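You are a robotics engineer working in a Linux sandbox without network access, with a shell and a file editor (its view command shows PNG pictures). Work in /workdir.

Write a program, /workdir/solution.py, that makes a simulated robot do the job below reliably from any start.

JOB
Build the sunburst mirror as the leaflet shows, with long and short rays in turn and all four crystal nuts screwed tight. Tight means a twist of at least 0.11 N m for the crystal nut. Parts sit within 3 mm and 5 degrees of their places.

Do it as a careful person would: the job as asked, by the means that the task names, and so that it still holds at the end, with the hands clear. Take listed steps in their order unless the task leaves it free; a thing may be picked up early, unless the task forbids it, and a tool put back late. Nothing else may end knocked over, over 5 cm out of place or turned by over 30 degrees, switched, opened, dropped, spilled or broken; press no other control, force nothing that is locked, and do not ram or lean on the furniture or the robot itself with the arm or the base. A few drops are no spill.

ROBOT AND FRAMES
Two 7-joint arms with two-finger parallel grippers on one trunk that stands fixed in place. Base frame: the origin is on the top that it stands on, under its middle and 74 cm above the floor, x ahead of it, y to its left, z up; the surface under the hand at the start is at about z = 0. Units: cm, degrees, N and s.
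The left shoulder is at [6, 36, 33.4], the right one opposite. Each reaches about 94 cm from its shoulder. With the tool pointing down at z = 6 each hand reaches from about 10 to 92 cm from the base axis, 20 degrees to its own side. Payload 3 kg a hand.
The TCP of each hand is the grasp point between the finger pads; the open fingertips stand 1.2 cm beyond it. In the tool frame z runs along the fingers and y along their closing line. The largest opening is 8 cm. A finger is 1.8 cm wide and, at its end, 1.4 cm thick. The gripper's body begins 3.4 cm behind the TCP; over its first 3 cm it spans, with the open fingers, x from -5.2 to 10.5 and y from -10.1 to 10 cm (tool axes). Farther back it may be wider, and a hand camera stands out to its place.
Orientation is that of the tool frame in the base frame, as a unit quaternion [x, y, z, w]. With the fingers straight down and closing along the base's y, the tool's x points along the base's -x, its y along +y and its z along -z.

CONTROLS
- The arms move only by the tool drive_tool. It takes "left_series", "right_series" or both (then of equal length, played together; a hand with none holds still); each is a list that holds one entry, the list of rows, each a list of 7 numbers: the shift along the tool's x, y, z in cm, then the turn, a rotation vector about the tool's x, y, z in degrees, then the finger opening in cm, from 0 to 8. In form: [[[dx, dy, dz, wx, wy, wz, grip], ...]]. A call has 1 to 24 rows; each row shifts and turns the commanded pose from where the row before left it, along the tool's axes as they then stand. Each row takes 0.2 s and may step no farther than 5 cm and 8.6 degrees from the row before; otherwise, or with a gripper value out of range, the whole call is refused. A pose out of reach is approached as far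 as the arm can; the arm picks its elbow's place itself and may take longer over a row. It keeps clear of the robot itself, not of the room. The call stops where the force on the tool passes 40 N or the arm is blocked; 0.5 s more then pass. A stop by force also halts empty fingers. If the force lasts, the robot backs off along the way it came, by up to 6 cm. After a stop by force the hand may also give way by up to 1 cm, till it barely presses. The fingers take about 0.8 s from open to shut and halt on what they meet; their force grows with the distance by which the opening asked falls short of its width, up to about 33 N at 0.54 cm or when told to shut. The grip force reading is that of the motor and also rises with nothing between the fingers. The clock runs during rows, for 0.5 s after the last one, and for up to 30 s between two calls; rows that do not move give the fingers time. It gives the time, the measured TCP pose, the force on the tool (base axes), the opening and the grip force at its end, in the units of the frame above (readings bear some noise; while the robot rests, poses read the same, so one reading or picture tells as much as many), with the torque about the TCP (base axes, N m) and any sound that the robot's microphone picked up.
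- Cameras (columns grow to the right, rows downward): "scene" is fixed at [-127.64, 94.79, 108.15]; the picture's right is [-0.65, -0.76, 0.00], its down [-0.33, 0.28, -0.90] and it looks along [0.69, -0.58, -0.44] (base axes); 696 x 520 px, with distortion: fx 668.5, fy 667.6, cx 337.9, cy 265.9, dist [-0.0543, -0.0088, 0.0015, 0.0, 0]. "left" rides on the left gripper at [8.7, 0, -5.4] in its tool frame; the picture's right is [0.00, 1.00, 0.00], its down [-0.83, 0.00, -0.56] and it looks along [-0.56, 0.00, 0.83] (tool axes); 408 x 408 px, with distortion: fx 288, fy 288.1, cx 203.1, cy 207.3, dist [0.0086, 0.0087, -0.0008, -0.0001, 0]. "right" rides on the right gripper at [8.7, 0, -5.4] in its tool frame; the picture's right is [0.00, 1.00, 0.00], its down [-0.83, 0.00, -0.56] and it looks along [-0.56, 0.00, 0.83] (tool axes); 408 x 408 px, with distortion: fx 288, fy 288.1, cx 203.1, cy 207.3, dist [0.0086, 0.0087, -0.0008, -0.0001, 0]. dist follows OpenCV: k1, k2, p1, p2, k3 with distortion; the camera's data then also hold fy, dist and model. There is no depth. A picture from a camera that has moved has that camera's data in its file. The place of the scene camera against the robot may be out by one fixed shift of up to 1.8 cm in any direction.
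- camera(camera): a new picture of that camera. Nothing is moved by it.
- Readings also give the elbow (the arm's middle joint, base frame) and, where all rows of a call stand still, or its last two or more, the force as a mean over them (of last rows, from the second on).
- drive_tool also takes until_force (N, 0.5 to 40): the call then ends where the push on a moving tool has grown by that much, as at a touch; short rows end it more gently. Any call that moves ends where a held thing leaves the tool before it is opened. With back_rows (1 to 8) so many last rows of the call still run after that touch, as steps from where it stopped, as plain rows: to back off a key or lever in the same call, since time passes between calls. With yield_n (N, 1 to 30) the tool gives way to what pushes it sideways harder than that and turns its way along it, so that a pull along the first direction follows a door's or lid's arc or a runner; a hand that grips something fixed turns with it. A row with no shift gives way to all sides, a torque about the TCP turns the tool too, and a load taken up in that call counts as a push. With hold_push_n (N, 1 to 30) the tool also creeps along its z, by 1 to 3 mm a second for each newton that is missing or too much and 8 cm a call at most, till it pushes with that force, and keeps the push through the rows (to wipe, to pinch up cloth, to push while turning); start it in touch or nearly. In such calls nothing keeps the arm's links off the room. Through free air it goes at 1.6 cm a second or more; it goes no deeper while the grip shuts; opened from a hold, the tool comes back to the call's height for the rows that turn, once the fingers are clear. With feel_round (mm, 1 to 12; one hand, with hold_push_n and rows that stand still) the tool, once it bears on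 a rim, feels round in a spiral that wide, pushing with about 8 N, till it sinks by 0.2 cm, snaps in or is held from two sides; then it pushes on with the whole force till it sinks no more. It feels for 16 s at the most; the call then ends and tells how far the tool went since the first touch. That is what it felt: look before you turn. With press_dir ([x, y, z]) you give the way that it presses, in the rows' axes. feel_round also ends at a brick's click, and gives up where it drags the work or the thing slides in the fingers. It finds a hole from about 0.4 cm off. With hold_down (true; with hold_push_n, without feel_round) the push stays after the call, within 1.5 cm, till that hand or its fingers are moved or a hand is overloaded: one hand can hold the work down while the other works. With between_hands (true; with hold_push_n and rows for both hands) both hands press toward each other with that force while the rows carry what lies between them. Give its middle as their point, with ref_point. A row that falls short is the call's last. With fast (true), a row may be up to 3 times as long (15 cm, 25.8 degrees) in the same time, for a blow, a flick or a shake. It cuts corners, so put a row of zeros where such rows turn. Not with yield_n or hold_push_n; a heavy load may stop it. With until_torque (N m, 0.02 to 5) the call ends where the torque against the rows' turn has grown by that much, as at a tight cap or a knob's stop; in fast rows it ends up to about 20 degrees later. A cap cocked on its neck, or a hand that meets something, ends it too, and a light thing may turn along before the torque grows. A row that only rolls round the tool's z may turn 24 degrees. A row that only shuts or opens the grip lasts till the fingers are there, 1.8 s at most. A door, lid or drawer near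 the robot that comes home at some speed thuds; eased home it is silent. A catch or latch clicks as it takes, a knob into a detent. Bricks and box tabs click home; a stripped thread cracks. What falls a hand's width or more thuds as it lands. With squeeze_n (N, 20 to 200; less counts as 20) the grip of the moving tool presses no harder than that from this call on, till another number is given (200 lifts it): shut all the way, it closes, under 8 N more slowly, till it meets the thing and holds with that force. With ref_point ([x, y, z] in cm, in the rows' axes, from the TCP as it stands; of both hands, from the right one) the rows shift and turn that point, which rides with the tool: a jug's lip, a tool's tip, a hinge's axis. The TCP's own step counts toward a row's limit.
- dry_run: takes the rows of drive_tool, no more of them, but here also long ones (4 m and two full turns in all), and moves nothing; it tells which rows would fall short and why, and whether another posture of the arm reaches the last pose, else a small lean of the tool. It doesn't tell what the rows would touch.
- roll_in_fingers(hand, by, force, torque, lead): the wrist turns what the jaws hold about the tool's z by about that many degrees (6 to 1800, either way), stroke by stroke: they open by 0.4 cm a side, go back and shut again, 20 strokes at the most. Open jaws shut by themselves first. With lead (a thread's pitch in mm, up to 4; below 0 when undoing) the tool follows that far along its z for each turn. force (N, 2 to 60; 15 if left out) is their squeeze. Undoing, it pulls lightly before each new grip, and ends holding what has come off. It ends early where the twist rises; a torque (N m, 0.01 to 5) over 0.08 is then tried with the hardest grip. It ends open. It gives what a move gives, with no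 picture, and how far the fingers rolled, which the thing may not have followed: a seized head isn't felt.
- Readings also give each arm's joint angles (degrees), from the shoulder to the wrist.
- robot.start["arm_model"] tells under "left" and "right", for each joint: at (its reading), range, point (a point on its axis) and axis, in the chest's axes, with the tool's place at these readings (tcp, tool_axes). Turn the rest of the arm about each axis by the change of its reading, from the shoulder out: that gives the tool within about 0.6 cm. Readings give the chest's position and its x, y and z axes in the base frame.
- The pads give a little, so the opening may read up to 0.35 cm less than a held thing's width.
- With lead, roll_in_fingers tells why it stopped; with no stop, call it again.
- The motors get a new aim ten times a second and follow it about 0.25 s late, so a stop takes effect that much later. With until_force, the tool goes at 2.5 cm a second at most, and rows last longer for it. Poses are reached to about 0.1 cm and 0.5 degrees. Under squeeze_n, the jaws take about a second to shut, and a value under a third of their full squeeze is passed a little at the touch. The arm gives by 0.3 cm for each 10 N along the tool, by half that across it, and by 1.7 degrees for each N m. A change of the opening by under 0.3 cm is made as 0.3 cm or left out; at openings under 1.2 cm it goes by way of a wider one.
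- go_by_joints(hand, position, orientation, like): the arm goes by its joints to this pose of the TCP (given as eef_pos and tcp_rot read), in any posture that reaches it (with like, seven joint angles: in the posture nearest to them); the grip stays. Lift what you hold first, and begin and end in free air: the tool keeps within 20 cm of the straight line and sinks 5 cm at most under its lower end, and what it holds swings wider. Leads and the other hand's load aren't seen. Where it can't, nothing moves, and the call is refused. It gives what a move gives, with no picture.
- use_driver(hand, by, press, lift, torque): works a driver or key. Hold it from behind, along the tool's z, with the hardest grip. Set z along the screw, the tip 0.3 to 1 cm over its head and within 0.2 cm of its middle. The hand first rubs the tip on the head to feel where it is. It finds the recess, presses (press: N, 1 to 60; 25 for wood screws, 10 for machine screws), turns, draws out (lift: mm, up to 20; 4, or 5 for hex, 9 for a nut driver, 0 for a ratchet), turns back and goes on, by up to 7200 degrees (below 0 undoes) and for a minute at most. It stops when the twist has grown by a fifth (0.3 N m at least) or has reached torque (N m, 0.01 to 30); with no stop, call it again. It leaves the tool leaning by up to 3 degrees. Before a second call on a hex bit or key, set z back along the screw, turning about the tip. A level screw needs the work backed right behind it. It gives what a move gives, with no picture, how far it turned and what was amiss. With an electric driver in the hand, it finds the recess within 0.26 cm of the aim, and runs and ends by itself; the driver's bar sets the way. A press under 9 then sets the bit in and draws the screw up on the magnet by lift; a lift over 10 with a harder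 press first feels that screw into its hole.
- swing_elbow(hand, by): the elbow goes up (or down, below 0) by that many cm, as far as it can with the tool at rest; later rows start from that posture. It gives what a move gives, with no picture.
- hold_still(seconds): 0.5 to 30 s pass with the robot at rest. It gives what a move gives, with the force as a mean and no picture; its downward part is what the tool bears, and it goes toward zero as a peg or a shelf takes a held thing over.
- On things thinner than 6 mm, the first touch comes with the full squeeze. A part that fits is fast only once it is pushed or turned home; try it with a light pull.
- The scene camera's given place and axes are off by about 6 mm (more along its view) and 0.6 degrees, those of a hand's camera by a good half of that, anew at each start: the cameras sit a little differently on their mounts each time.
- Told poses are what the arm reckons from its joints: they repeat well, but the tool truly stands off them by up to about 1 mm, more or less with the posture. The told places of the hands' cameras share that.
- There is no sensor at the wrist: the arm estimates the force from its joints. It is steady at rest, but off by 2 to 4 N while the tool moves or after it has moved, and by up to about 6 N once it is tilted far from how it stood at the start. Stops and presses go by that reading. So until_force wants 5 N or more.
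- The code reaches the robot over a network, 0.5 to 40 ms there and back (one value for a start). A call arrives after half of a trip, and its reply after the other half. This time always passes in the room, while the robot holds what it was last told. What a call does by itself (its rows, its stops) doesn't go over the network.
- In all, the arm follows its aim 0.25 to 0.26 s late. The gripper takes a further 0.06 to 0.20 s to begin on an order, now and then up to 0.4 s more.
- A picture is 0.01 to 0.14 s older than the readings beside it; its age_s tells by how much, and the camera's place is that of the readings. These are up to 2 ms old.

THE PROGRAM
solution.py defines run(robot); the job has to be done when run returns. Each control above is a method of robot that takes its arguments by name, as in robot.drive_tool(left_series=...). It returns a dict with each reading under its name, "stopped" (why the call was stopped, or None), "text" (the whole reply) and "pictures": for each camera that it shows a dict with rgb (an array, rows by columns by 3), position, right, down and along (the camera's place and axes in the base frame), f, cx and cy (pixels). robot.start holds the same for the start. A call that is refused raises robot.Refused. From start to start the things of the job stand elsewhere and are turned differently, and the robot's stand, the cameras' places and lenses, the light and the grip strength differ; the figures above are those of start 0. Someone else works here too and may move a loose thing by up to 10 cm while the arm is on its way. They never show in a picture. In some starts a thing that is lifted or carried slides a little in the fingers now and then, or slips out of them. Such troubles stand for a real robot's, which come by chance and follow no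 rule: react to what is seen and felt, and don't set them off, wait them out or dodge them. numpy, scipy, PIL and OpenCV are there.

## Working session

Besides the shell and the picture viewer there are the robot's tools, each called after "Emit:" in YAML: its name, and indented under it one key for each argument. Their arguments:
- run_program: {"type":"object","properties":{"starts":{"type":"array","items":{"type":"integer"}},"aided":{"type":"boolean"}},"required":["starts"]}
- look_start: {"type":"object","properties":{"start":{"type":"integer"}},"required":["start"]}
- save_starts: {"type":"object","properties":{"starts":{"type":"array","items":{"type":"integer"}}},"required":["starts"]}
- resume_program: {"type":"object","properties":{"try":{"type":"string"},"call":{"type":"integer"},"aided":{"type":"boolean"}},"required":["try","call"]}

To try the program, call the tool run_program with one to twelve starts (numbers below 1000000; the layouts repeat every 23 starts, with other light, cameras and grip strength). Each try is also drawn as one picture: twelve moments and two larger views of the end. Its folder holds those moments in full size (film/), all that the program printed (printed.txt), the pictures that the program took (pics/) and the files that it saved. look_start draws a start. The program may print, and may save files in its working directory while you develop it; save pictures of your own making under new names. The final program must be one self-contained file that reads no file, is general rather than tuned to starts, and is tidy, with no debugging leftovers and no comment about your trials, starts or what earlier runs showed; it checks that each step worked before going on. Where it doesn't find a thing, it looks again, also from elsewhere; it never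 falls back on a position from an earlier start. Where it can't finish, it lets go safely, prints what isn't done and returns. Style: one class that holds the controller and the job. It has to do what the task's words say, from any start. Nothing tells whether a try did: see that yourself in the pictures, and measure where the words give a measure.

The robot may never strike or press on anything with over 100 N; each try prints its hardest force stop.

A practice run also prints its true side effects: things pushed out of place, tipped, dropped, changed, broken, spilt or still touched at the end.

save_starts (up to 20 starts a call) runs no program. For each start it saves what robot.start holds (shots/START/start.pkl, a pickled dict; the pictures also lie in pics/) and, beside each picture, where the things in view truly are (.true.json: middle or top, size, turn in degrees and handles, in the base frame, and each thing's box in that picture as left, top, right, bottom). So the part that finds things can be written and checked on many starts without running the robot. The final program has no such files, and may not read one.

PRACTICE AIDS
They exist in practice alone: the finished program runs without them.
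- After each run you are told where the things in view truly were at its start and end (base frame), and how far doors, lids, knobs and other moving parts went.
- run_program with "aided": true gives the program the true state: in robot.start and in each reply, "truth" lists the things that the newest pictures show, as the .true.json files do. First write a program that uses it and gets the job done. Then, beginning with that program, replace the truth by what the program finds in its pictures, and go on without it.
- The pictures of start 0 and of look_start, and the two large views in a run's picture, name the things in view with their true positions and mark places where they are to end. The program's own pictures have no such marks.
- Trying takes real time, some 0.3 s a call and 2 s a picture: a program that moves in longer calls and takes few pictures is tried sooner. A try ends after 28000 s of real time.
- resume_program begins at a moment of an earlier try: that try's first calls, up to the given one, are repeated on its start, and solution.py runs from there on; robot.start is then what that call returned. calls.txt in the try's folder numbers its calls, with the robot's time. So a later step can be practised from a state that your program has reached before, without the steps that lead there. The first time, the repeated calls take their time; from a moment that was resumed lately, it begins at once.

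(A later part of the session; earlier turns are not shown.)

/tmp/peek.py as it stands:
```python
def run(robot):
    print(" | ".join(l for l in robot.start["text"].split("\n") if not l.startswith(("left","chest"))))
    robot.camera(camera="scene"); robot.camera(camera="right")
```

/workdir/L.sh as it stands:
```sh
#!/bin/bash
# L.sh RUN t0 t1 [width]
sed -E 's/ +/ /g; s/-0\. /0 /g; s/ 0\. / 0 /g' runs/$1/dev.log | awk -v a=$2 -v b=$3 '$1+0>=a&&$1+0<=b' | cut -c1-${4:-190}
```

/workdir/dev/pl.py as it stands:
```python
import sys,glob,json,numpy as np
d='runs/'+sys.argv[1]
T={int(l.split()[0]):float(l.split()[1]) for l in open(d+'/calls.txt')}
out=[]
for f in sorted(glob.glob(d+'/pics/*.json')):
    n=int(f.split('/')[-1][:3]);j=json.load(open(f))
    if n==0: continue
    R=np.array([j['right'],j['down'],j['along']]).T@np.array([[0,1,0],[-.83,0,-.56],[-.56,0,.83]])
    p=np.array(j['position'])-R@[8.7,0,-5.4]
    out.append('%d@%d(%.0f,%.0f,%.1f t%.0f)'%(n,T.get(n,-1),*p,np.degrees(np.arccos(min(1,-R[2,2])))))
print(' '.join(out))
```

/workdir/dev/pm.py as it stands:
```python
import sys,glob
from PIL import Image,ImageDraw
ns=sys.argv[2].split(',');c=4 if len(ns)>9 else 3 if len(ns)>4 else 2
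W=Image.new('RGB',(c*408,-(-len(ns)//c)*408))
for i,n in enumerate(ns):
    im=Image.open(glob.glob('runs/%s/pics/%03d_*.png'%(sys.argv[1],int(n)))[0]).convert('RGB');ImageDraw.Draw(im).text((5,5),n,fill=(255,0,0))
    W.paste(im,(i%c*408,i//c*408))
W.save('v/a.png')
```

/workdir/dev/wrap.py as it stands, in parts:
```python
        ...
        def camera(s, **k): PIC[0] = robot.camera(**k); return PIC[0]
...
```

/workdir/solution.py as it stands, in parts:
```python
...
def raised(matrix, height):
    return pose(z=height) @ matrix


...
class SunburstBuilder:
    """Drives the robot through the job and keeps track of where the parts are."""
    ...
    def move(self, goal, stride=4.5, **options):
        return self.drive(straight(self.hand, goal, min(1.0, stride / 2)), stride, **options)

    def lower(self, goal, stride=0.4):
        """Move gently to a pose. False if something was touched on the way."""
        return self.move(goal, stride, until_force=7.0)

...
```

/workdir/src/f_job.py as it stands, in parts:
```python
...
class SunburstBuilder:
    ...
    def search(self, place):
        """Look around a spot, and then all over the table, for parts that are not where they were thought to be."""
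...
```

```bash
cd /workdir && cp /tmp/peek.py solution.py; awk '$2>377&&$2<388' runs/050_start251/calls.txt; python dev/pl.py 049_start251 | fold -w 4000 | cut -c1-3800
```

```text
287 377.9 s drive_tool
288 377.9 s camera
289 379.3 s drive_tool
290 380.4 s drive_tool
291 382.2 s drive_tool
292 383.8 s drive_tool
293 384.4 s drive_tool
294 386.6 s drive_tool
295 386.6 s dry_run
6@5(40,-36,45.0 t25) 7@7(40,36,45.1 t25) 13@14(12,71,31.1 t27) 16@17(30,63,31.1 t27) 20@20(41,46,31.0 t27) 23@22(41,26,31.0 t27) 27@26(30,9,31.1 t27) 30@30(14,1,31.1 t27) 34@33(24,-13,34.1 t15) 37@36(45,1,34.1 t14) 41@39(56,23,34.1 t15) 44@41(56,48,34.0 t14) 48@63(45,71,34.1 t15) 51@66(25,84,34.1 t15) 57@71(34,12,18.1 t28) 61@77(30,20,9.0 t24) 64@86(27,17,6.1 t11) 68@89(25,14,9.1 t24) 71@93(25,18,7.1 t11) 82@105(22,4,31.1 t27) 87@110(24,-2,7.6 t0) 95@121(14,-11,3.3 t0) 103@128(32,-6,7.6 t0) 112@141(26,-27,3.2 t0) 121@150(37,-20,8.0 t0) 129@163(62,-2,3.5 t0) 138@177(46,0,7.7 t0) 148@189(6,-14,3.2 t0) 157@211(28,-4,7.6 t0) 166@224(35,54,3.1 t0) 175@233(29,13,9.7 t0) 189@251(44,-11,22.1 t25) 194@256(40,-8,9.1 t0) 197@262(40,-8,6.1 t0) 200@264(40,-8,9.1 t0) 203@267(40,-8,7.1 t0) 209@282(17,-2,7.7 t0) 217@288(48,-16,4.1 t0) 219@290(46,-14,3.7 t0) 221@292(46,-14,2.2 t0) 224@296(46,-14,7.2 t0) 231@304(37,55,31.1 t27) 235@312(35,54,7.7 t0) 244@323(37,-18,4.2 t0) 246@325(37,-18,3.9 t0) 248@328(38,-16,3.7 t0) 250@329(38,-16,2.2 t0) 253@334(38,-16,7.1 t0) 260@344(42,39,31.0 t27) 264@348(36,43,7.7 t12) 273@357(51,-5,4.1 t12) 275@363(48,-6,3.9 t12) 277@364(48,-6,2.4 t13) 280@367(48,-6,7.4 t13) 287@376(42,38,31.1 t27) 291@383(28,43,7.2 t32) 298@392(35,19,3.7 t32) 306@401(35,19,7.6 t0) 314@413(32,-10,4.1 t0) 316@415(32,-10,3.8 t0) 319@422(32,-10,2.3 t0) 322@425(32,-10,7.2 t0) 327@430(13,2,8.0 t20) 334@441(12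,-1,22.0 t24) 339@447(14,-11,7.6 t0) 346@458(31,12,3.2 t0) 355@472(13,-7,7.5 t32) 365@488(20,-7,22.1 t25) 369@493(18,-5,7.6 t0) 378@503(43,2,3.8 t0) 380@506(43,0,3.6 t0) 383@509(43,0,2.2 t0) 387@513(43,0,7.1 t0) 393@526(34,59,31.0 t27) 398@531(18,50,5.9 t50) 410@549(30,53,22.1 t25) 414@553(23,56,6.9 t32) 421@558(34,55,3.4 t32) 429@569(34,55,7.6 t0) 437@577(33,0,4.0 t0) 439@578(35,-2,3.7 t0) 441@581(35,-2,2.2 t0) 444@585(35,-2,7.2 t0) 449@590(6,-14,7.6 t0) 457@600(43,-18,4.1 t0) 459@603(42,-16,3.8 t0) 461@606(42,-16,2.3 t0) 464@609(42,-16,7.2 t0) 467@611(26,-27,7.6 t0) 475@623(50,-11,3.9 t0) 477@624(48,-10,3.7 t0) 479@627(48,-10,2.1 t0) 482@634(48,-10,7.1 t0) 485@636(30,12,7.6 t0) 492@642(48,-0,3.9 t0) 494@646(46,-2,3.7 t0) 496@648(46,-2,2.2 t0) 499@655(46,-2,7.2 t0) 506@664(42,40,31.1 t27) 510@677(31,45,6.9 t31) 517@686(35,19,3.5 t32) 524@696(36,19,7.6 t0) 533@704(32,-15,3.9 t0) 535@707(34,-14,3.7 t0) 537@708(34,-13,2.2 t0) 540@718(34,-13,7.3 t0) 546@725(41,30,31.0 t27) 551@733(24,33,6.9 t42) 564@750(34,53,22.1 t25) 568@755(26,54,7.4 t21) 575@763(35,53,3.4 t22) 582@779(35,53,7.6 t0) 591@786(30,-5,4.2 t0) 593@794(32,-5,3.6 t0) 595@795(32,-5,2.2 t0) 598@799(32,-5,7.2 t0) 605@807(41,45,31.0 t27) 610@812(41,47,8.1 t9) 621@826(43,49,22.1 t25) 625@829(38,50,7.6 t0) 635@847(38,3,3.9 t0) 637@850(38,0,3.6 t0) 640@853(38,0,2.2 t0) 643@854(38,0,7.0 t0) 648@859(43,-12,18.1 t25) 652@862(62,-2,8.0 t0) 659@870(39,-12,6.3 t0) 661@871(39,-12,5.9 t0) 663@873(39,-12,3.8 t0) 666@876(39,-12,8.7 t0) 673@882(29,63,31.1 t27) 678@890(37,62,8.2 t0) 688@1016(38,-14,6.5 t0) 690@1018(38,-14,6.0 t0) 692@1019(38,-14,4.3 t0) 695@1027(38,-14,9.3 t0) 699@1033(21,-13,9.0 t0) 704@1037(23,-18,22.1 t25) 708@1043(21,-13,9.0 t0) 716@1069(18,-11,4.0 t0) 723@1154(18,-11,9.0 t0) 730@1188(45,-5,7.6 t0) 732@1192(45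,-5,6.8 t0) 749@1211(45,-5,10.7 t0) 757@1300(14,1,31.1 t26) 761@1356(19,-23,8.9 t0) 769@1360(37,-3,7.5 t0) 771@1362(37,-3,6.9 t0) 788@1381(37,-3,10.7 t0) 795@1389(13,1,31.0 t26) 799@1419(11,-16,9.0 t0) 806@1504(42,-13,7.6 t0) 808@1531(42,-12,7.0 t0) 826@1587(42,-12,10.8 t0) 833@1623(13,-21,8.6 t28) 841@1659(17,-17,4.2 t28) 849@1672(17,-18,8.9 t0) 856@1707(35,-10,7.7 t0) 858@1720(35,-10,7.0 t0) 875@1759(35,-10,10.7 t0) 879@1761(34,-10,8.7 t0) 890@-1(45,-5,8.7 t0) 899@-1(42,-12,8.6 t0) 912@-1(37,-2,8.8 t0) 920@-1(34,-10,8.7 t0) 928@-1(45,-5,8.8 t0) 936@-1(42,-12,8.7 t0) 945@-1(3
```

```bash
cd /workdir && cp /tmp/solution_049.py solution.py && cat >> solution.py <<'E'

def run(robot):
    j = SunburstBuilder(robot); j.opening = 0.0; j.side = "left"
    def show(t): r = j.reading; print(t, r["left_eef_pos"], r["left_force"], r["left_wrist_torque"], r["left_width"], np.round(r["left_joint angles"]), (r["stopped"] or "")[:150])
    show("start"); robot.camera(camera="left"); robot.camera(camera="scene")
    j.lower(raised(j.hand, -0.75), 0.1); show("touch"); robot.camera(camera="left")
    for k in range(6):
        j.move(raised(j.hand, -0.03)); show("step")
    robot.camera(camera="left")
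E
```

```text
(no output)
```

Emit:
resume_program:
  try: "050_start251"
  call: 290

```text
start 251: the program ran to its end; ended at 388 s after 11 calls; force stops 0; side effects: sb ray6 is still touched; picture: runs/054_start251/film.png
truly, at the start (base frame, cm): backing disc middle [26.4, 18.1, 1.7], turned -80.0 degrees; short silver ray middle [18.2, 36.3, 0.6], turned 123.0 degrees; long gold ray middle [27.5, 41.8, 0.6], turned 90.0 degrees; short silver ray middle [31.7, 42.4, 0.6], turned 98.0 degrees; long gold ray middle [36.1, 43.6, 0.6], turned 97.0 degrees; short silver ray middle [40.9, 48.5, 0.6], turned 96.0 degrees; long gold ray middle [10.9, -1.0, 0.6], turned -100.0 degrees; short silver ray middle [23.7, -2.4, 0.6], turned -94.0 degrees; long gold ray middle [17.4, -3.3, 0.6], turned -70.0 degrees; short silver ray middle [32.3, -6.1, 0.6], turned -76.0 degrees; long gold ray middle [27.7, -5.5, 0.6], turned -90.0 degrees; short silver ray middle [46.0, 0.2, 0.6], turned -66.0 degrees; gold-rimmed mirror middle [40.7, -17.9, 0.8], turned -93.0 degrees; copper bezel middle [32.2, 66.6, 0.8], turned -104.0 degrees; crystal nut middle [10.9, -16.2, 1.6], turned -60.0 degrees; crystal nut middle [11.1, -24.2, 1.6], turned -120.0 degrees
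truly, at the end (base frame, cm): backing disc middle [40.1, -7.6, 1.7], turned -77.0 degrees; short silver ray middle [18.2, 36.3, 0.6], turned 123.0 degrees; long gold ray middle [30.3, -9.9, 1.2], turned -167.0 degrees; short silver ray middle [31.7, 42.4, 0.6], turned 98.0 degrees; long gold ray middle [49.9, -5.4, 1.2], turned 13.0 degrees; short silver ray middle [40.9, 48.5, 0.6], turned 96.0 degrees; long gold ray middle [10.9, -1.0, 0.6], turned -100.0 degrees; short silver ray middle [14.3, -11.5, 0.6], turned -80.0 degrees; long gold ray middle [47.0, -14.9, 1.2], turned -47.0 degrees; short silver ray middle [28.7, -26.1, 0.6], turned -45.0 degrees; long gold ray middle [37.2, -17.3, 1.2], turned -107.0 degrees; short silver ray middle [5.9, -14.3, 0.6], turned -115.0 degrees; gold-rimmed mirror middle [64.7, 1.5, 0.8], turned -71.0 degrees; copper bezel middle [32.2, 66.6, 0.8], turned -104.0 degrees; crystal nut middle [10.9, -16.2, 1.6], turned -60.0 degrees; crystal nut middle [11.1, -24.2, 1.6], turned -120.0 degrees
start [10.85, 1.18, 3.01] [3.1, -2.7, 1.1] [0.09, 0.26, 0.0] 0.0 [  22.   28.   56.  161.   44.   -6. -117.] 
touch [10.9, 1.22, 2.67] [2.1, -1.5, 0.9] [-0.07, 0.2, 0.05] 0.0 [  22.   29.   55.  161.   43.   -6. -117.] stopped in row 7 (left hand): the force on the tool changed by as much as was asked; the commanded pose now lies on the row's line, as far along as th
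step [10.89, 1.21, 2.65] [2.0, -0.8, 1.5] [-0.14, 0.19, 0.09] 0.0 [  22.   29.   55.  161.   43.   -6. -117.] 
step [10.9, 1.22, 2.64] [1.4, 0.2, 2.7] [-0.15, 0.16, 0.13] 0.0 [  22.   30.   55.  161.   43.   -7. -117.] 
step [10.9, 1.22, 2.64] [1.3, 0.3, 2.8] [-0.16, 0.19, 0.12] 0.0 [  22.   30.   55.  161.   43.   -7. -117.] 
step [10.9, 1.22, 2.64] [1.1, 0.3, 2.9] [-0.18, 0.15, 0.12] 0.0 [  22.   30.   55.  161.   43.   -7. -117.] 
step [10.9, 1.22, 2.64] [1.1, 0.3, 2.9] [-0.17, 0.16, 0.11] 0.0 [  22.   30.   55.  161.   43.   -7. -117.] 
step [10.9, 1.22, 2.64] [0.4, 0.3, 6.7] [-0.17, 0.14, 0.12] 0.0 [  22.   30.   55.  161.   43.   -7. -117.]
```

```bash
cd /workdir && cp /tmp/solution_049.py solution.py; ls runs/$(ls runs | tail -1)/pics
```

```text
330_left.json
330_left.png
331_scene.json
331_scene.png
333_left.json
333_left.png
340_left.json
340_left.png
```

```bash
cd /workdir && python - <<'E'
import glob,re
for f in sorted(glob.glob('runs/0[2-5]*/dev.log')):
    L=open(f).read().split('\n');stack={}
    for i,l in enumerate(L):
        m=re.match(r'\s*[\d.]+ ( *)([a-z_]+)',l)
        if m and m[2] not in('look','fit'):
            d=len(m[1])//2;stack={k:v for k,v in stack.items() if k<d};stack[d]=m[2]
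        if 'passed its limit' in l:
            d=len(re.match(r'\s*[\d.]+ ( *)',l)[1])//2
            print(f[5:17],[v for k,v in stack.items() if k<d][-2:],re.sub(' +',' ',l.split('stopped')[0]),re.search(r'in row \d+',l)[0],re.search(r'at \d+ N',l)[0])
E
grep -c draw_out runs/0[2-5]*/dev.log | awk -F: '{s+=$2}END{print s}'; ./L.sh 050_start257 647 664 200 | grep -v fit
```

```text
021_start101 ['free_up', 'draw_out']  465.9 .293 drive 7 (40.39,-13.83,2.64 y13.3 t10.0) w0.00 F [-0.2, 1.1, 0.9] T -0.12 q [ 21 3 146 13]  in row 5 at 40 N
022_start104 ['roll_over']  247.1 .164 drive 9 (30.11,-68.37,2.41 y-27.0 t0.3) w2.42 F [-0.3, 0.6, 1.9] T -0.15 q [ 21 10 152 -23 -9]  in row 9 at 40 N
023_start101 []  131.3 .86 drive 18 (36.88,-3.53,1.27 y45.5 t0.0) w2.41 F [0.2, -0.8, 1.2] T -0.05 q [ 26 -5 144 11 -7]  in row 14 at 40 N
023_start101 []  325.2 .210 drive 18 (25.93,-0.22,1.26 y34.6 t0.2) w2.41 F [-0.4, -0.5, 2.2] T -0.03 q [ 23 -1 151 4 23]  in row 12 at 40 N
023_start101 []  333.5 .216 drive 19 (25.94,-0.23,1.29 y34.4 t0.4) w2.41 F [1.1, 2.3, 0.2] T -0.11 q [ 23 -1 151 3 24]  in row 16 at 40 N
023_start110 []  106.5 .68 drive 18 (25.89,-9.78,1.25 y53.6 t0.1) w2.42 F [-0.3, -1.5, -0.4] T 0.05 q [ 20 5 159 -60 45]  in row 18 at 40 N
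024_start204 ['free_up', 'draw_out']  492.8 .305 drive 2 (10.37,2.90,2.68 y-147.1 t10.0) w0.04 F [0.4, 0.3, -0.8] T 0.02 q [ 20 39 164 40 -105]  in row 2 at 47 N
024_start204 ['free_up', 'draw_out']  493.3 .306 drive 8 (10.36,2.95,2.62 y-147.1 t10.0) w0.00 F [-1.2, 0.4, -0.8] T 0.07 q [ 20 39 164 40 -105]  in row 1 at 45 N
024_start205 ['free_up', 'draw_out']  416.6 .256 drive 7 (10.92,1.19,2.69 y-146.5 t19.9) w0.00 F [-1.0, 1.9, -1.3] T -0.25 q [ 30 55 161 43 -118]  in row 6 at 40 N
024_start205 ['free_up', 'draw_out']  419.5 .258 drive 8 (13.61,1.88,2.69 y-146.6 t20.0) w0.00 F [-0.2, 0.6, -1.2] T -0.23 q [ 28 54 161 41 -120]  in row 4 at 48 N
024_start205 ['free_up', 'draw_out']  722.2 .444 drive 11 (28.48,44.90,2.71 y28.5 t31.6) w0.01 F [-0.6, 0.6, -0.2] T -0.3 q [ 14 -15 161 12 -4]  in row 5 at 40 N
024_start207 ['free_up', 'draw_out']  722.0 .448 drive 7 (43.35,-31.07,2.66 y28.5 t19.9) w0.00 F [-1.3, -0.2, 0.2] T 0.17 q [ -42 120 153 120 -109]  in row 5 at 40 N
024_start211 ['free_up', 'draw_out']  642.9 .427 drive 9 (36.14,-53.21,2.58 y-10.4 t9.3) w0.15 F [-2.3, 3.2, 15.0] T 0.07 q [ 16 -4 157 -6 -13]  in row 7 at 76 N
026_start100 []  678.0 .457 drive 6 (32.42,-4.62,2.69 y71.2 t21.8) w0.00 F [0.0, -1.4, 0.7] T -0.05 q [ 24 10 138 -18 -4]  in row 6 at 40 N
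026_start100 []  766.1 .521 drive 10 (33.93,-6.88,2.64 y40.7 t10.0) w0.00 F [0.4, -0.6, 0.8] T -0.02 q [ 21 12 147 -9 12]  in row 7 at 40 N
026_start100 []  766.6 .522 drive 2 (33.90,-6.94,2.61 y40.7 t10.0) w0.00 F [0.8, 0.1, 1.7] T -0.03 q [ 21 12 147 -9 12]  in row 1 at 40 N
026_start100 []  921.1 .629 drive 6 (35.00,-2.46,2.59 y77.4 t10.1) w0.00 F [0.6, -0.9, 0.7] T -0.2 q [ 25 12 149 -22 -15]  in row 5 at 40 N
026_start102 []  211.2 .145 drive 7 (45.86,-16.14,2.57 y52.0 t9.8) w0.00 F [0.4, 1.6, -0.5] T 0.04 q [ 27 24 138 -33 0]  in row 6 at 40 N
026_start102 []  333.5 .233 drive 7 (36.61,-18.43,2.58 y30.6 t10.1) w0.08 F [-0.8, -0.2, -1.1] T -0.05 q [ 17 16 155 -17 12]  in row 6 at 47 N
026_start102 []  376.3 .266 drive 8 (38.59,-15.82,2.58 y45.7 t10.0) w0.00 F [0.2, 1.2, 3.8] T -0.02 q [ 20 17 150 -24 4]  in row 5 at 40 N
026_start102 []  614.7 .439 drive 7 (33.32,-15.90,2.56 y51.5 t9.8) w0.00 F [0.6, 1.7, -0.9] T 0.07 q [ 16 -15 158 8 -19]  in row 6 at 45 N
026_start102 []  644.7 .461 drive 9 (33.41,-15.59,2.57 y60.7 t10.2) w0.00 F [0.7, -0.5, 1.1] T 0.07 q [ 16 -15 158 2 -22]  in row 6 at 44 N
026_start102 []  841.8 .604 drive 2 (33.02,-15.45,2.60 y65.3 t9.9) w0.00 F [-1.2, 3.0, 0.3] T -0.26 q [ 29 50 160 64 -90]  in row 2 at 40 N
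026_start103 []  252.2 .170 drive 9 (23.18,-71.02,2.70 y-76.5 t32.2) w0.00 F [1.5, 0.7, 2.4] T 0.24 q [ 28 20 134 -6 14]  in row 5 at 40 N
026_start103 []  361.8 .246 drive 7 (25.15,-72.40,2.72 y-30.3 t31.8) w0.00 F [0.4, 2.5, -0.5] T 0.07 q [ 30 23 130 -31 -3]  in row 5 at 40 N
026_start103 []  531.7 .365 drive 7 (51.33,-66.44,2.55 y-48.1 t9.8) w0.00 F [0.5, 1.4, 0.3] T 0.0 q [ 38 26 118 -23 28]  in row 6 at 40 N
026_start105 []  103.5 .67 drive 7 (25.64,-9.68,2.54 y93.3 t9.7) w0.06 F [-2.1, -0.6, 6.8] T 0.08 q [ 18 29 158 -51 1]  in row 6 at 40 N
026_start105 []  104.3 .68 drive 2 (25.64,-9.69,2.59 y93.3 t9.7) w0.00 F [-0.3, 0.8, 1.5] T -0.06 q [ 18 29 158 -51 1]  in row 2 at 50 N
026_start105 []  180.9 .124 drive 2 (21.63,-8.34,2.36 y84.6 t0.1) w0.01 F [-0.2, 0.8, 1.0] T -0.06 q [ 16 -2 165 -34 2]  in row 1 at 40 N
026_start105 []  195.2 .134 drive 9 (24.75,-8.37,2.57 y74.4 t9.9) w0.00 F [-0.6, 0.9, 1.5] T -0.15 q [ 16 16 158 -28 4]  in row 7 at 46 N
026_start105 []  196.1 .135 drive 2 (24.80,-8.31,2.69 y74.3 t9.8) w0.00 F [0.1, 1.1, 2.8] T -0.05 q [ 16 16 158 -28 4]  in row 2 at 40 N
026_start105 []  196.8 .136 drive 11 (24.75,-8.35,2.51 y74.3 t10.0) w0.00 F [-1.1, 1.2, 0.7] T -0.01 q [ 16 16 158 -29 4]  in row 2 at 40 N
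026_start105 []  392.9 .277 drive 2 (25.62,-11.18,2.65 y44.2 t21.9) w0.01 F [-0.1, 0.1, 1.2] T 0.1 q [ 18 26 154 -12 14]  in row 2 at 40 N
026_start105 []  700.0 .495 drive 2 (34.08,-1.36,2.37 y41.3 t0.0) w0.64 F [-0.6, 1.8, 1.3] T -0.06 q [ 24 12 144 -23 27]  in row 1 at 40 N
026_start108 ['park'] 1209.3 .753 drive 9 (33.01,68.46,3.25 y50.1 t1.1) w1.97 F [0.1, -1.2, 5.4] T 0.05 q [ 20 -1 150 7 -6]  in row 2 at 45 N
026_start116 ['free_up', 'draw_out'] 1176.4 .743 drive 22 (54.61,10.60,3.27 y46.9 t0.3) w0.01 F [0.1, -0.3, -0.4] T -0.08 q [46 4 96 -4 -1]  in row 4 at 40 N
027_start114 [] 1857.2 .1196 drive 24 (41.37,-42.59,4.07 y-5.1 t7.9) w0.94 F [-2.0, -0.4, 1.2] T 0.15 q [ 16 26 163 5 -16]  in row 21 at 40 N
027_start126 ['free_up', 'draw_out'] 1487.0 .910 drive 14 (40.02,6.99,3.27 y35.1 t0.1) w0.00 F [2.0, -1.0, 0.1] T 0.08 q [ 32 9 126 -12 25]  in row 2 at 40 N
027_start126 ['park'] 1786.0 .1073 drive 22 (38.02,-47.55,4.62 y5.2 t28.9) w2.02 F [0.6, -0.9, -0.6] T -0.14 q [ 20 -55 160 134 -142]  in row 22 at 48 N
027_start128 ['park'] 1111.0 .715 drive 22 (18.74,8.30,3.87 y136.3 t0.3) w3.02 F [0.2, -0.3, -0.6] T 0.13 q [ 24 22 142 -31 -40]  in row 22 at 45 N
028_start102 ['free_up', 'draw_out'] 1170.5 .712 drive 12 (41.59,-57.98,3.27 y-36.4 t0.3) w0.00 F [-0.7, -0.8, 0.1] T 0.08 q [ 22 21 148 -36 31]  in row 11 at 40 N
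028_start102 ['park'] 1556.9 .919 drive 2 (44.21,-13.87,2.87 y-149.9 t0.3) w2.00 F [-2.3, 0.2, 0.5] T -0.2 q [ 30 37 142 -54 -141]  in row 2 at 53 N
028_start123 ['free_up', 'draw_out'] 1029.9 .592 drive 12 (9.96,-5.77,3.59 y142.2 t20.2) w0.03 F [1.6, 1.7, 2.5] T 0.11 q [ 15 -41 162 104 -153]  in row 1 at 41 N
028_start127 ['free_up', 'draw_out'] 1566.5 .891 drive 4 (35.40,5.73,4.33 y74.3 t0.4) w0.00 F [-0.1, 0.4, 1.3] T -0.04 q [ 26 8 134 -11 -11]  in row 4 at 40 N
041_start228 ['free_up', 'draw_out']  395.4 .253 drive 2 (10.77,1.12,2.57 y-146.7 t10.2) w0.63 F [-0.4, -0.5, 1.6] T 0.01 q [ 20 32 163 18 -87]  in row 2 at 40 N
041_start235 ['free_up', 'draw_out']  623.0 .424 drive 9 (42.67,-49.28,2.55 y-1.1 t9.8) w0.00 F [-0.2, -0.6, 1.4] T 0.08 q [ 19 -2 150 -7 -12]  in row 5 at 40 N
050_start251 ['free_up', 'draw_out']  383.8 .256 drive 2 (10.95,1.36,2.79 y-146.3 t19.8) w0.00 F [1.5, 0.5, -0.4] T 0.07 q [ 29 56 162 43 -117]  in row 2 at 52 N
050_start251 ['free_up', 'draw_out']  384.4 .257 drive 19 (10.95,1.32,2.68 y-146.3 t19.9) w0.00 F [2.0, -0.2, -2.0] T -0.02 q [ 30 55 162 43 -117]  in row 1 at 49 N
186
 647.9 .432 drive 2 (38.20,-52.14,30.99 y-26.8 t26.9) w2.43 F [1.0, 0.7, -1.2] T 0.13 q [-14 -1 135 0 0] 
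 647.9 free_up short ray(41.13,-53.68,0.00 y-90.0 t0.0)
 647.9 draw_out short ray(41.13,-53.68,0.00 y-90.0 t0.0) (40.46,-55.85,2.14 y-10.5 t10.0) (-6.06,3.50,0.00 y0.0 t0.0)
 650.7 .433 drive 2 (38.20,-52.14,30.98 y-26.8 t26.9) w0.00 F [1.0, 0.7, -1.2] T 0.13 q [-14 -1 135 0 0] 
 652.8 .434 drive 8 (41.41,-56.01,8.07 y-10.5 t10.0) w0.00 F [1.4, -0.7, 0.5] T 0.17 q [ 11 -3 148 -5 -14] 
 652.8 recognise short ray(41.13,-53.68,0.00 y-90.0 t0.0)
 652.8 look v113
 652.8 <recognise True cpu0
 654.3 .436 drive 4 (40.56,-55.90,3.40 y-11.0 t10.0) w0.00 F [0.7, 1.0, 0.5] T 0.05 q [ 18 -3 148 -5 -13] 
 655.4 .437 drive 3 (40.54,-55.82,2.94 y-11.0 t10.0) w0.00 F [0.9, 0.7, -0.5] T 0.06 q [ 19 -3 148 -5 -13] 
 657.5 .438 drive 10 (40.69,-55.84,2.58 y-11.0 t10.0) w0.00 F [0.5, -0.2, 0.1] T 0.02 q [ 20 -3 148 -5 -13] stopped in row 8 (right hand): the force on the tool changed by as much as was asked; the co
 658.5 .439 drive 2 (40.66,-55.80,2.57 y-10.9 t10.0) w0.00 F [1.0, -1.1, 1.6] T -0.01 q [ 20 -3 148 -5 -13] 
 662.8 .440 drive 19 (34.67,-52.36,2.55 y-11.1 t9.9) w0.00 F [1.6, 0.0, 4.8] T -0.11 q [ 15 -5 160 -7 -11] 
 663.9 .441 drive 3 (34.53,-52.33,8.33 y-10.9 t10.1) w0.00 F [1.5, 0.4, -1.1] T -0.04 q [ 2 -5 162 -7 -12] 
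 663.9 search (35.35,-50.19,0.00 y-90.5 t0.0)
 663.9 search_around (35.35,-50.19,0.00 y-90.5 t0.0)
```

```bash
cd /workdir && python - <<'E'
import glob,re
for f in sorted(glob.glob('runs/0[345]*/dev.log')):
    if f[5:8] not in('036','041','045','050'): continue
    L=open(f).read().split('\n')
    for i,l in enumerate(L):
        if ' draw_out' in l:
            nx=next((m for m in L[i+1:] if ' pick ' in m),'')
            print(f[5:8],f[14:17],'L%d'%(int(f[14:17])%23),re.sub(r' +|draw_out|,0.00 y0.0 t0.0| t0.0|,0.00',' ',l),'=>',re.sub(r'.*pick| t0.0|,0.00','',nx))
E
cat dev/exp8.py | head -70; sed -n 30,80p dev/sim.py
```

```text
036 212 L5  411.4   long ray(9.31,-22.12  y74.9 t0.0) (11.40,-14.22,2.14 y56.3 t32.0) (6.06,3.50 ) =>  long ray(14.23,-19.09 y73.8)
036 212 L5  617.9   short ray(43.42,-47.14  y-93.2 t0.0) (42.62,-49.42,2.14 y-0.8 t10.0) (-3.86,1.04 ) =>  short ray(39.57,-46.04 y-92.6)
036 213 L6  528.2   long ray(6.21,-49.75  y-71.2 t0.0) (8.84,-57.49,2.14 y-65.9 t32.0) (1.81,-6.76 ) =>  long ray(7.90,-55.51 y-69.9)
036 213 L6  776.4   short ray(40.59,-49.36  y-97.7 t0.0) (39.61,-51.57,2.14 y-5.5 t10.0) (-4.95,4.95 ) =>  short ray(35.62,-44.43 y-98.0)
036 215 L8  438.0   short ray(32.08,-53.68  y-90.1 t0.0) (31.55,-55.56,2.14 y-38.4 t10.0) (0.00,4.00 ) =>  long ray(35.12,-53.07 y-89.7)
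036 216 L9  661.2   short ray(40.77,-16.08  y85.3 t0.0) (40.39,-14.15,2.14 y33.2 t10.0) (-4.00  ) =>  short ray(36.97,-15.94 y85.2)
036 217 L10  580.4   short ray(11.44,-22.83  y63.3 t0.0) (13.70,-18.16,2.14 y26.9 t32.0) (6.76,1.81 ) =>  short ray(17.27,-20.90 y60.9)
036 217 L10  652.7   short ray(41.50,-63.19  y-76.2 t0.0) (41.37,-65.43,2.14 y0.3 t10.0) (-4.95,4.95 ) =>  short ray(36.64,-58.22 y-76.3)
036 218 L11  489.8   long ray(13.32,-23.58  y118.0 t0.0) (10.09,-21.89,1.91 y28.6 t50.0) (8.66,5.00 ) =>  long ray(21.32,-19.05 y119.9)
036 218 L11  772.7   short ray(41.06,-24.36  y87.5 t0.0) (40.48,-22.10,2.14 y2.6 t10.0) (-6.06,3.50 ) =>  short ray(35.46,-21.21 y87.4)
036 218 L11  839.3   short ray(42.11,-33.49  y-90.4 t0.0) (41.42,-35.78,2.14 y-0.8 t10.0) (-6.06,3.50 ) =>  short ray(36.16,-30.00 y-89.9)
036 219 L12  548.0   long ray(13.58,-27.45  y71.2 t0.0) (16.22,-19.71,2.14 y73.1 t32.0) (2.59,9.66 ) =>  long ray(16.29,-18.66 y72.4)
036 220 L13  547.6   short ray(9.73,-23.09  y57.8 t0.0) (12.47,-18.70,2.14 y51.0 t32.0) (6.06,3.50 ) =>  short ray(14.53,-19.71 y53.1)
036 220 L13  614.5   short ray(42.27,-47.68  y-97.1 t0.0) (41.36,-49.70,2.14 y-22.2 t10.0) (-3.46,2.00 ) =>  short ray(38.83,-45.63 y-97.6)
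036 222 L15  449.7   long ray(4.78,-47.52  y-68.6 t0.0) (7.77,-55.12,2.14 y-70.5 t32.0) (2.59,-9.66 ) =>  long ray(7.63,-55.98 y-70.2)
036 222 L15  728.1   short ray(41.61,-41.55  y-92.9 t0.0) (40.83,-43.68,2.14 y-13.5 t10.0) (-6.06,3.50 ) =>  short ray(35.63,-38.00 y-92.8)
036 223 L16  198.4   short ray(23.60,0.94  y-88.8 t0.0) (23.36,-0.74,2.14 y-65.1 t10.0) (0.00,4.00 ) =>  long ray(27.01,1.19 y-86.1)
036 223 L16  507.6   long ray(14.51,43.10  y116.7 t0.0) (10.77,50.65,2.14 y93.9 t42.0) (0.00,13.00 ) =>  long ray(14.10,55.01 y112.9)
041 224 L17  556.4   long ray(18.42,33.92  y98.2 t0.0) (18.83,33.24,2.26 y-15.7 t50.0) (5.69,-21.25 ) =>  long ray(19.74,28.88 y97.9)
041 224 L17  649.9   long ray(19.74,28.88  y97.9 t0.0) (19.20,33.79,2.16 y-57.2 t50.0) (8.00,-13.86 ) =>  long ray(27.62,15.12 y98.4)
041 224 L17  897.5   short ray(22.13,38.67  y85.0 t0.0) (20.13,41.86,1.94 y-0.9 t42.0) (10.00  ) =>  short ray(31.38,38.84 y88.3)
041 225 L18  506.7   long ray(4.72,10.73  y87.9 t0.0) (4.20,12.73,2.14 y26.4 t10.0) (4.00  ) =>  long ray(8.49,10.83 y88.4)
041 226 L19  428.0   long ray(13.23,-47.36  y-96.0 t0.0) (12.30,-55.50,2.14 y-64.3 t32.0) (3.50,-6.06 ) =>  long ray(14.87,-52.75 y-86.7)
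041 227 L20  410.9   long ray(13.34,44.93  y56.5 t0.0) (17.82,51.78,2.14 y31.8 t32.0) (9.66,2.59 ) =>  long ray(21.59,47.93 y51.1)
041 227 L20  482.4   long ray(11.48,5.65  y-105.8 t0.0) (10.62,3.07,2.24 y-122.1 t20.0) (6.76,1.81 ) =>  long ray(17.91,7.23 y-107.0)
041 228 L21  383.8   long ray(11.82,3.72  y-99.2 t0.0) (10.89,1.07,2.14 y-146.4 t10.0) (6.76,1.81 ) =>  long ray(12.15,3.69 y-99.8)
041 228 L21  416.3   long ray(12.15,3.69  y-99.8 t0.0) (11.47,1.67,2.25 y-40.9 t22.0) (6.06,3.50 ) =>  long ray(18.17,7.10 y-99.8)
041 228 L21  474.3   long ray(17.08,45.25  y106.9 t0.0) (14.20,47.59,1.91 y29.8 t50.0) (8.66,5.00 ) =>  long ray(25.32,49.97 y109.6)
041 228 L21  667.1   short ray(20.05,33.57  y123.6 t0.0) (19.11,35.48,2.26 y0.3 t50.0) (4.00  ) =>  short ray(22.89,33.54 y123.9)
041 228 L21  691.7   short ray(22.89,33.54  y123.9 t0.0) (21.71,35.36,2.29 y-39.9 t42.0) (11.26,-6.50 ) =>  short ray(33.10,27.67 y126.0)
041 228 L21  796.9   short ray(41.21,45.33  y95.9 t0.0) (40.34,47.39,2.14 y19.4 t10.0) (-3.46,2.00 ) =>  short ray(37.92,47.23 y96.2)
041 230 L0  176.0   long ray(19.13,-30.63  y105.3 t0.0) (16.31,-28.18,1.91 y33.8 t50.0) (12.56,3.36 ) =>  long ray(31.37,-27.23 y110.5)
041 230 L0  695.8   short ray(43.24,-33.54  y96.4 t0.0) (42.31,-31.35,2.14 y8.4 t10.0) (-1.81,6.76 ) =>  short ray(41.42,-26.71 y96.6)
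041 234 L4  606.7   short ray(41.17,-53.73  y-90.1 t0.0) (40.50,-55.90,2.14 y-10.5 t10.0) (-6.06,3.50 ) =>  short ray(35.11,-50.07 y-89.7)
041 235 L5  412.9   long ray(9.32,-22.10  y74.9 t0.0) (11.41,-14.19,2.14 y56.3 t32.0) (6.06,3.50 ) =>  long ray(14.44,-19.17 y74.1)
041 235 L5  614.1   short ray(43.45,-46.99  y-92.6 t0.0) (42.67,-49.28,2.14 y-0.6 t10.0) (-3.86,1.04 ) =>  short ray(39.63,-46.01 y-92.6)
045 236 L6  457.0   long ray(6.23,-49.73  y-71.3 t0.0) (8.85,-57.48,2.14 y-65.8 t32.0) (1.81,-6.76 ) =>  long ray(7.90,-55.66 y-69.7)
045 236 L6  695.9   short ray(40.56,-49.48  y-97.9 t0.0) (39.57,-51.69,2.14 y-5.7 t10.0) (-4.95,4.95 ) =>  short ray(35.62,-44.48 y-97.5)
045 238 L8  434.0   short ray(32.22,-53.59  y-90.0 t0.0) (31.69,-55.48,2.14 y-38.1 t10.0) (0.00,4.00 ) =>  long ray(35.28,-52.95 y-89.4)
045 238 L8  652.2   short ray(42.50,-10.62  y68.4 t0.0) (42.70,-8.68,2.14 y16.8 t10.0) (-4.95,-4.95 ) =>  short ray(37.49,-15.53 y68.2)
045 239 L9  646.0   short ray(40.75,-16.09  y85.3 t0.0) (40.28,-13.95,2.14 y13.2 t10.0) (-4.00  ) =>  short ray(36.76,-16.07 y85.8)
045 240 L10  597.9   short ray(11.55,-22.81  y62.9 t0.0) (13.88,-18.19,2.14 y46.5 t32.0) (6.76,1.81 ) =>  short ray(17.23,-21.20 y61.7)
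045 240 L10  668.8   short ray(41.40,-63.28  y-76.6 t0.0) (42.57,-65.75,2.14 y-19.9 t10.0) (-4.00  ) =>  short ray(37.47,-63.18 y-76.5)
045 241 L11  502.3   long ray(13.38,-23.60  y117.8 t0.0) (10.15,-21.91,1.91 y28.3 t50.0) (8.66,5.00 ) =>  long ray(21.63,-18.83 y119.1)
045 241 L11  780.9   short ray(41.04,-24.48  y87.2 t0.0) (40.48,-22.21,2.14 y2.4 t10.0) (-6.06,3.50 ) =>  short ray(35.25,-21.08 y88.1)
045 242 L12  526.7   long ray(13.74,-27.51  y70.7 t0.0) (16.45,-19.80,2.14 y72.4 t32.0) (0.00,10.00 ) =>  long ray(13.85,-18.42 y72.7)
045 243 L13  575.4   short ray(9.62,-23.11  y57.2 t0.0) (12.40,-18.75,2.14 y51.2 t32.0) (6.06,3.50 ) =>  short ray(14.79,-20.01 y56.1)
045 243 L13  644.4   short ray(42.29,-47.51  y-96.8 t0.0) (41.39,-49.54,2.14 y-21.9 t10.0) (-3.46,2.00 ) =>  short ray(38.86,-45.70 y-97.3)
045 244 L14  578.0   short ray(43.46,-58.29  y-102.7 t0.0) (43.61,-60.70,2.14 y-14.4 t10.0) (-2.83,-2.83 ) =>  short ray(40.78,-61.11 y-103.2)
045 245 L15  434.2   long ray(4.85,-47.64  y-68.2 t0.0) (7.89,-55.23,2.14 y-70.2 t32.0) (2.59,-9.66 ) =>  long ray(7.73,-56.08 y-70.1)
045 245 L15  683.5   short ray(41.74,-41.43  y-92.6 t0.0) (41.04,-42.17,2.14 y-13.3 t10.0) (-6.06,3.50 ) =>  short ray(35.61,-38.02 y-92.7)
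045 246 L16  192.7   short ray(23.94,1.01  y-88.3 t0.0) (23.72,-0.68,2.14 y-64.6 t10.0) (0.00,4.00 ) =>  long ray(27.14,1.16 y-85.5)
045 246 L16  500.1   long ray(14.38,43.19  y117.1 t0.0) (10.59,50.72,2.14 y94.6 t42.0) (0.00,13.00 ) =>  long ray(14.15,55.03 y115.0)
045 247 L17  637.0   long ray(18.29,33.96  y98.5 t0.0) (18.71,33.28,2.26 y-15.5 t50.0) (6.47,-24.15 ) =>  long ray(24.41,10.38 y98.8)
045 247 L17  936.5   short ray(21.98,38.80  y85.0 t0.0) (19.98,42.00,1.94 y-0.3 t42.0) (10.00  ) =>  short ray(31.06,38.77 y86.0)
050 251 L21  372.8   long ray(11.53,3.68  y-99.6 t0.0) (10.79,1.18,2.24 y-146.9 t20.0) (6.06,3.50 ) =>  long ray(11.62,3.74 y-99.4)
050 251 L21  399.8   long ray(11.62,3.74  y-99.4 t0.0) (10.90,2.48,2.14 y-146.7 t10.0) (6.76,1.81 ) =>  long ray(18.27,5.52 y-99.3)
050 251 L21  464.4   long ray(17.08,45.21  y106.5 t0.0) (14.22,47.58,1.91 y29.8 t50.0) (8.66,5.00 ) =>  long ray(25.05,49.98 y110.5)
050 251 L21  638.1   short ray(19.87,33.46  y123.0 t0.0) (20.33,32.96,2.29 y-0.1 t42.0) (9.50,16.45 ) =>  short ray(29.16,49.31 y123.9)
050 251 L21  726.8   short ray(41.20,45.11  y95.5 t0.0) (40.34,47.17,2.14 y19.1 t10.0) (-3.46,2.00 ) =>  short ray(38.37,47.07 y95.4)
050 257 L4  647.9   short ray(41.13,-53.68  y-90.0 t0.0) (40.46,-55.85,2.14 y-10.5 t10.0) (-6.06,3.50 ) =>  short ray(35.25,-50.17 y-90.3)
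def drag_trial(j,ray,touch,shift,variant):
    fine,pre,stride,op={0:(0,.25,1.,0),1:(1,.14,.4,0),2:(1,.14,1.,0),3:(1,.07,.4,0),4:(1,.14,.4,.6),5:(1,.25,.4,0)}[variant]
    ev=[]
    def note(tag):
        s=j.reading['stopped'] or ''
        if 'limit at' in s: ev.append(tag+s.split('limit at ')[1].split(' ')[0])
        elif s and tag!='L': ev.append(tag+'u')
    if not j.approach([(True,touch@pose(z=3),touch,shift@touch)],op): return None
    j.move(raised(touch,1.3),2.)
    if fine: j.lower(raised(touch,.75));note('A')
    pressed=not j.lower(touch,.1 if fine else .25);note('L');z=j.hand[2,3]-touch[2,3]
    start=raised(j.hand,-pre*pressed);j.move(start);note('P');f0=j.reading[j.side+'_force'][2]
    j.move(shift@start,stride,until_force=20. if variant==0 else 15.);note('D');f1=j.reading[j.side+'_force'][2]
    went=(j.hand-touch)[:2,3];j.move(raised(j.hand,3))
    return ev,z,f0,f1,went
def drag_mode(j,rng):
    for kind in GEM_AT:
        for _ in range(3):
            ray=min((p for p in j.loose if p.kind==kind),key=j.effort)
            if j.pick(ray): break
        ray.rolled=1;j.park();ray.rolled=0;ray.stray=False;home=ray.pose
        if not any(ray is p for p in j.loose): continue
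        for n in range(26):
            variant=[0,1,2,3,4,5,1,3][n%8];H=j.obstacles([ray])
            for _ in range(200):
                pitch=rng.choice([0,10,10,-10,22,32]);yaw=polar(j.arm,ray.pose@pose(x=3))[1]+rng.uniform(-40,40)
                touch=pose(*carry(ray.pose,(2.3,0,RAY_TOP-.4)),yaw,pitch)@pose(-.9*np.sign(pitch),0,1.2)
                shift=pose(*carry(pose(yaw=rng.uniform(0,360)),[4,0,0]))
                if distance(shift@ray.pose,home)<6 and j.is_free(through(touch@pose(z=6),touch,shift@touch),H,.6) and not grown(H,.5)[map_cells(carry(shift,footprint(ray)))].any(): break
            else: break
            r=drag_trial(j,ray,touch,shift,variant)
            if r is None: continue
            before=ray.pose;ev,z,f0,f1,went=r
            v=j.look_down_on(pose(*went)@before,14)
            if v is None: break
            c=[fit_rough(v,kind,s) for s in find_rays(v,kind) if distance(s,pose(*went/2)@before)<4.5]
            if not c or max(f.quality for f in c)<.6: say('LOST');break
            ray.pose=levelled(max(c,key=lambda f:f.quality).pose)
            got=(carry(ray.pose,[2.3,0,0])-carry(before,[2.3,0,0]))@shift[:3,3]/4
            say('DRAG var',variant,'pitch',pitch,'dir %.0f'%wrap(np.degrees(np.arctan2(shift[1,3],shift[0,3]))-yaw),'z %.2f f0 %.0f f1 %.0f went %.1f got %.1f turn %.0f'%(z,f0,f1,np.linalg.norm(went),got,wrap(yaw_of(ray.pose)-yaw_of(before))),'ev',','.join(ev))
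def topple(j,rng,over):
    H=j.obstacles();room=room_around(j.ground>0);near=rng.uniform()<.5
    for _ in range(3000):
        if over: xy=carry(j.disc.pose@pose(yaw=rng.uniform(0,360)),[rng.uniform(3,12),0,0])[:2];z=7.5+rng.uniform(0,.7)
        else:
            xy=from_polar(j.arm,rng.uniform(30,60),rng.uniform(-80,80),0)[:2,3];z=4.2
            if near and room[map_cells(np.r_[xy,0])]>8: continue
        tip=15 if over else 38
        goal=pose(*xy,z,polar(j.arm,pose(*xy))[1]+rng.uniform(-40,40),rng.choice([-tip*.75,tip]),rng.uniform(-15,15))
        if j.is_free([goal,raised(goal,4)],H,3.4,j.cargo()) and j.approach([(True,goal)]): break
        if j.slipped: break
    say('DROP',P(j.hand@j.held.grip))
    j.set_fingers(3.6);place=j.hand@j.held.grip;j.held=None;j.move(raised(j.hand,4),2.);j.search(place)
def nut_mode(j,rng,over,end):
    last=lambda:[p for p in j.loose if p.kind.endswith('nut')][-1]
    while j.reading['time']<end and KIT['nut']>sum(p.kind=='nut' for p in j.fitted):
        try:
            if not j.held:
                if not j.all_known(): j.search(j.hand)
                if not j.pick(min((p for p in j.loose if p.kind.endswith('nut')),key=j.effort)): continue
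            j.mirages=[];j.missed=[];t=j.reading['time'];topple(j,rng,over);p=last()
            say('FOUND',p.kind,P(p.pose),'disc',P(np.linalg.solve(j.disc.pose,p.pose)))
            for n in range(12):
                if not j.all_known(): j.search(j.hand)
                if j.pick(last()):
                    if holds_well(j.held): say('RECOVERED',n,'%.0f s'%(j.reading['time']-t));break
                    say('PARK',j.held.kind,P(j.held.grip),'w%.2f'%j.width);j.park()
            else: raise RuntimeError('too many')
        except RuntimeError as e:
            say('FAILED',e)
        ok=super().draw_out(r,t,s);j.ev['drag%d/%.1f'%(polar(j.arm,t)[4],t[2,3])]+=ok;return ok
    def pick(j,p):
        if j.rng.uniform()<j.pm and not hasattr(p,'moved'):
            p.moved=1;H=j.obstacles([p])
            for _ in range(50):
                T=pose(*carry(pose(yaw=j.rng.uniform(0,360)),[j.rng.uniform(4,10),0,0]))@p.pose
                if not grown(H,.5)[map_cells(carry(T,underside(p.kind)))].any(): p.pose=T;j.ev['moved']+=1;break
        j.w=np.mean(HELD_WIDTHS[p.kind][0]);j.last=p;return super().pick(p)
    def park(j,*a): j.ev['park']+=1;return super().park(*a)
    def clear_away(j,*a): j.ev['clear']+=1;return super().clear_away(*a)
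    def slide_disc(j): j.w=.45;j.ev['slide']+=1;super().slide_disc();j.disc.pose=pose(*j.spot[:2,3],0,yaw_of(j.disc.pose))
    def follow(j,path):
        if j.held:
            z=max(p[2,3] for p in path)
            j.ev['high']+=z>12;j.zs+=[carry(p,j.cargo())[:,2].min() for p in path]
        return super().follow(path)
def make(s,seed=0,pm=0):
    H,parts,hand=pickle.load(open(f'v/map{s}.pkl','rb'));st=pickle.load(open(f'shots/{s}/start.pkl','rb'))
    j=Sim(Fake(st));j.side=hand;j.ev=collections.Counter();j.rng=np.random.default_rng(seed*100+s);j.pm=pm;j.w=0;j.zs=[];j.top=0
    P=map_points();H=H.copy();H[(np.hypot(P[...,0]+2,P[...,1])<10.6)&(P[...,0]>-7)]=0
    if hand=='left': H[(P[...,0]>-1)&(P[...,0]<30)&(P[...,1]<-6)&(P[...,1]>-45)&(np.hypot(P[...,0]-6,P[...,1]+36)>9)&((P[...,0]>5)|(P[...,1]>-27))]=0
    j.ground=with_robot(H,j.arm,*without(j.arms.values(),j.arm))
    parts=[new_part(p.kind,p.pose) for p in parts];j.disc=[p for p in parts if p.kind=='disc'][0];j.loose=[p for p in parts if p.kind!='disc']
    j.sethand(from_polar(j.arm,36,0,31,0,27));return j
if __name__=='__main__':
  seed,pm=int(sys.argv[1]),float(sys.argv[2])
  for s in map(int,sys.argv[3:]):
    j=make(s,seed,pm);t=time.time();msg='ok'
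    try:
        j.place_disc()
        for _ in range(80):
            if j.lacking(): j.add(j.lacking()[0])
        j.tighten_nuts()
    except RuntimeError as e: msg=str(e)+' '+str(polar(j.arm,j.last.pose)[:4].round())+str(j.last.pose[:2,3].round())
    print(s,j.side[0],len(j.fitted),'spot',polar(j.arm,j.disc.pose)[:2].round(),dict(j.ev),'z>2: %.2f of %d'%(np.mean(np.array(j.zs)>2),len(j.zs)),'%.0fs'%(time.time()-t),msg,flush=True)
```

```bash
cd /workdir && grep -h "DRAG var" runs/02[56]*/dev.log | awk '{k="v"$4; n[k]++; if($NF!="ev"){e[k]=e[k]" "$NF}; p="p"$6; n[p]++; if($NF!="ev"){e[p]=e[p]" "$NF}} END{for(k in n) print k,n[k],e[k]}' | sort; awk '$2>640&&$2<700' runs/049_start257/calls.txt | awk '{printf "%s:%s:%s ", $1,$2,substr($4,1,4)}'; python dev/pm.py 054_start251 330,333,331,340
```

```text
p-10 25  Du L40 P40
p0 28  P40 Du P40
p10 83  L40,P40 L40 L47 L40 L45 L44 L40 L40,P50 L46,P40,D40
p22 39  D40 Du Du Du Du P40
p32 36  Du L40 Du L40
v0 34  D40 L40 L40 L47 L45 Du L40 L40 L40,P50 Du
v1 57  L40,P40 L40 L46,P40,D40
v2 24  Du L44 Du Du
v3 48  L40 P40 P40
v4 24  P40
v5 24  Du Du P40 Du
495:640.3:driv 496:640.3:dry_ 497:642.9:driv 498:642.9:came 499:643.9:driv 500:645.8:driv 501:646.9:driv 502:648.0:driv 503:648.2:dry_ 504:653.6:driv 505:659.0:driv 506:660.7:driv 507:660.7:came 508:661.9:driv 509:661.9:came 510:664.9:driv 511:665.0:came 512:666.1:driv 513:667.5:driv 514:667.5:came 515:667.6:dry_ 516:673.0:driv 517:675.7:driv 518:677.2:driv 519:677.2:came 520:677.5:dry_ 521:679.2:driv 522:680.1:driv 523:682.6:go_b 524:684.7:go_b 525:685.7:hold 526:685.7:came 527:688.2:driv 528:688.3:dry_ 529:690.6:driv 530:690.6:came 531:691.6:driv 532:693.6:driv 533:694.7:driv 534:695.8:driv 535:695.9:dry_ 
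```

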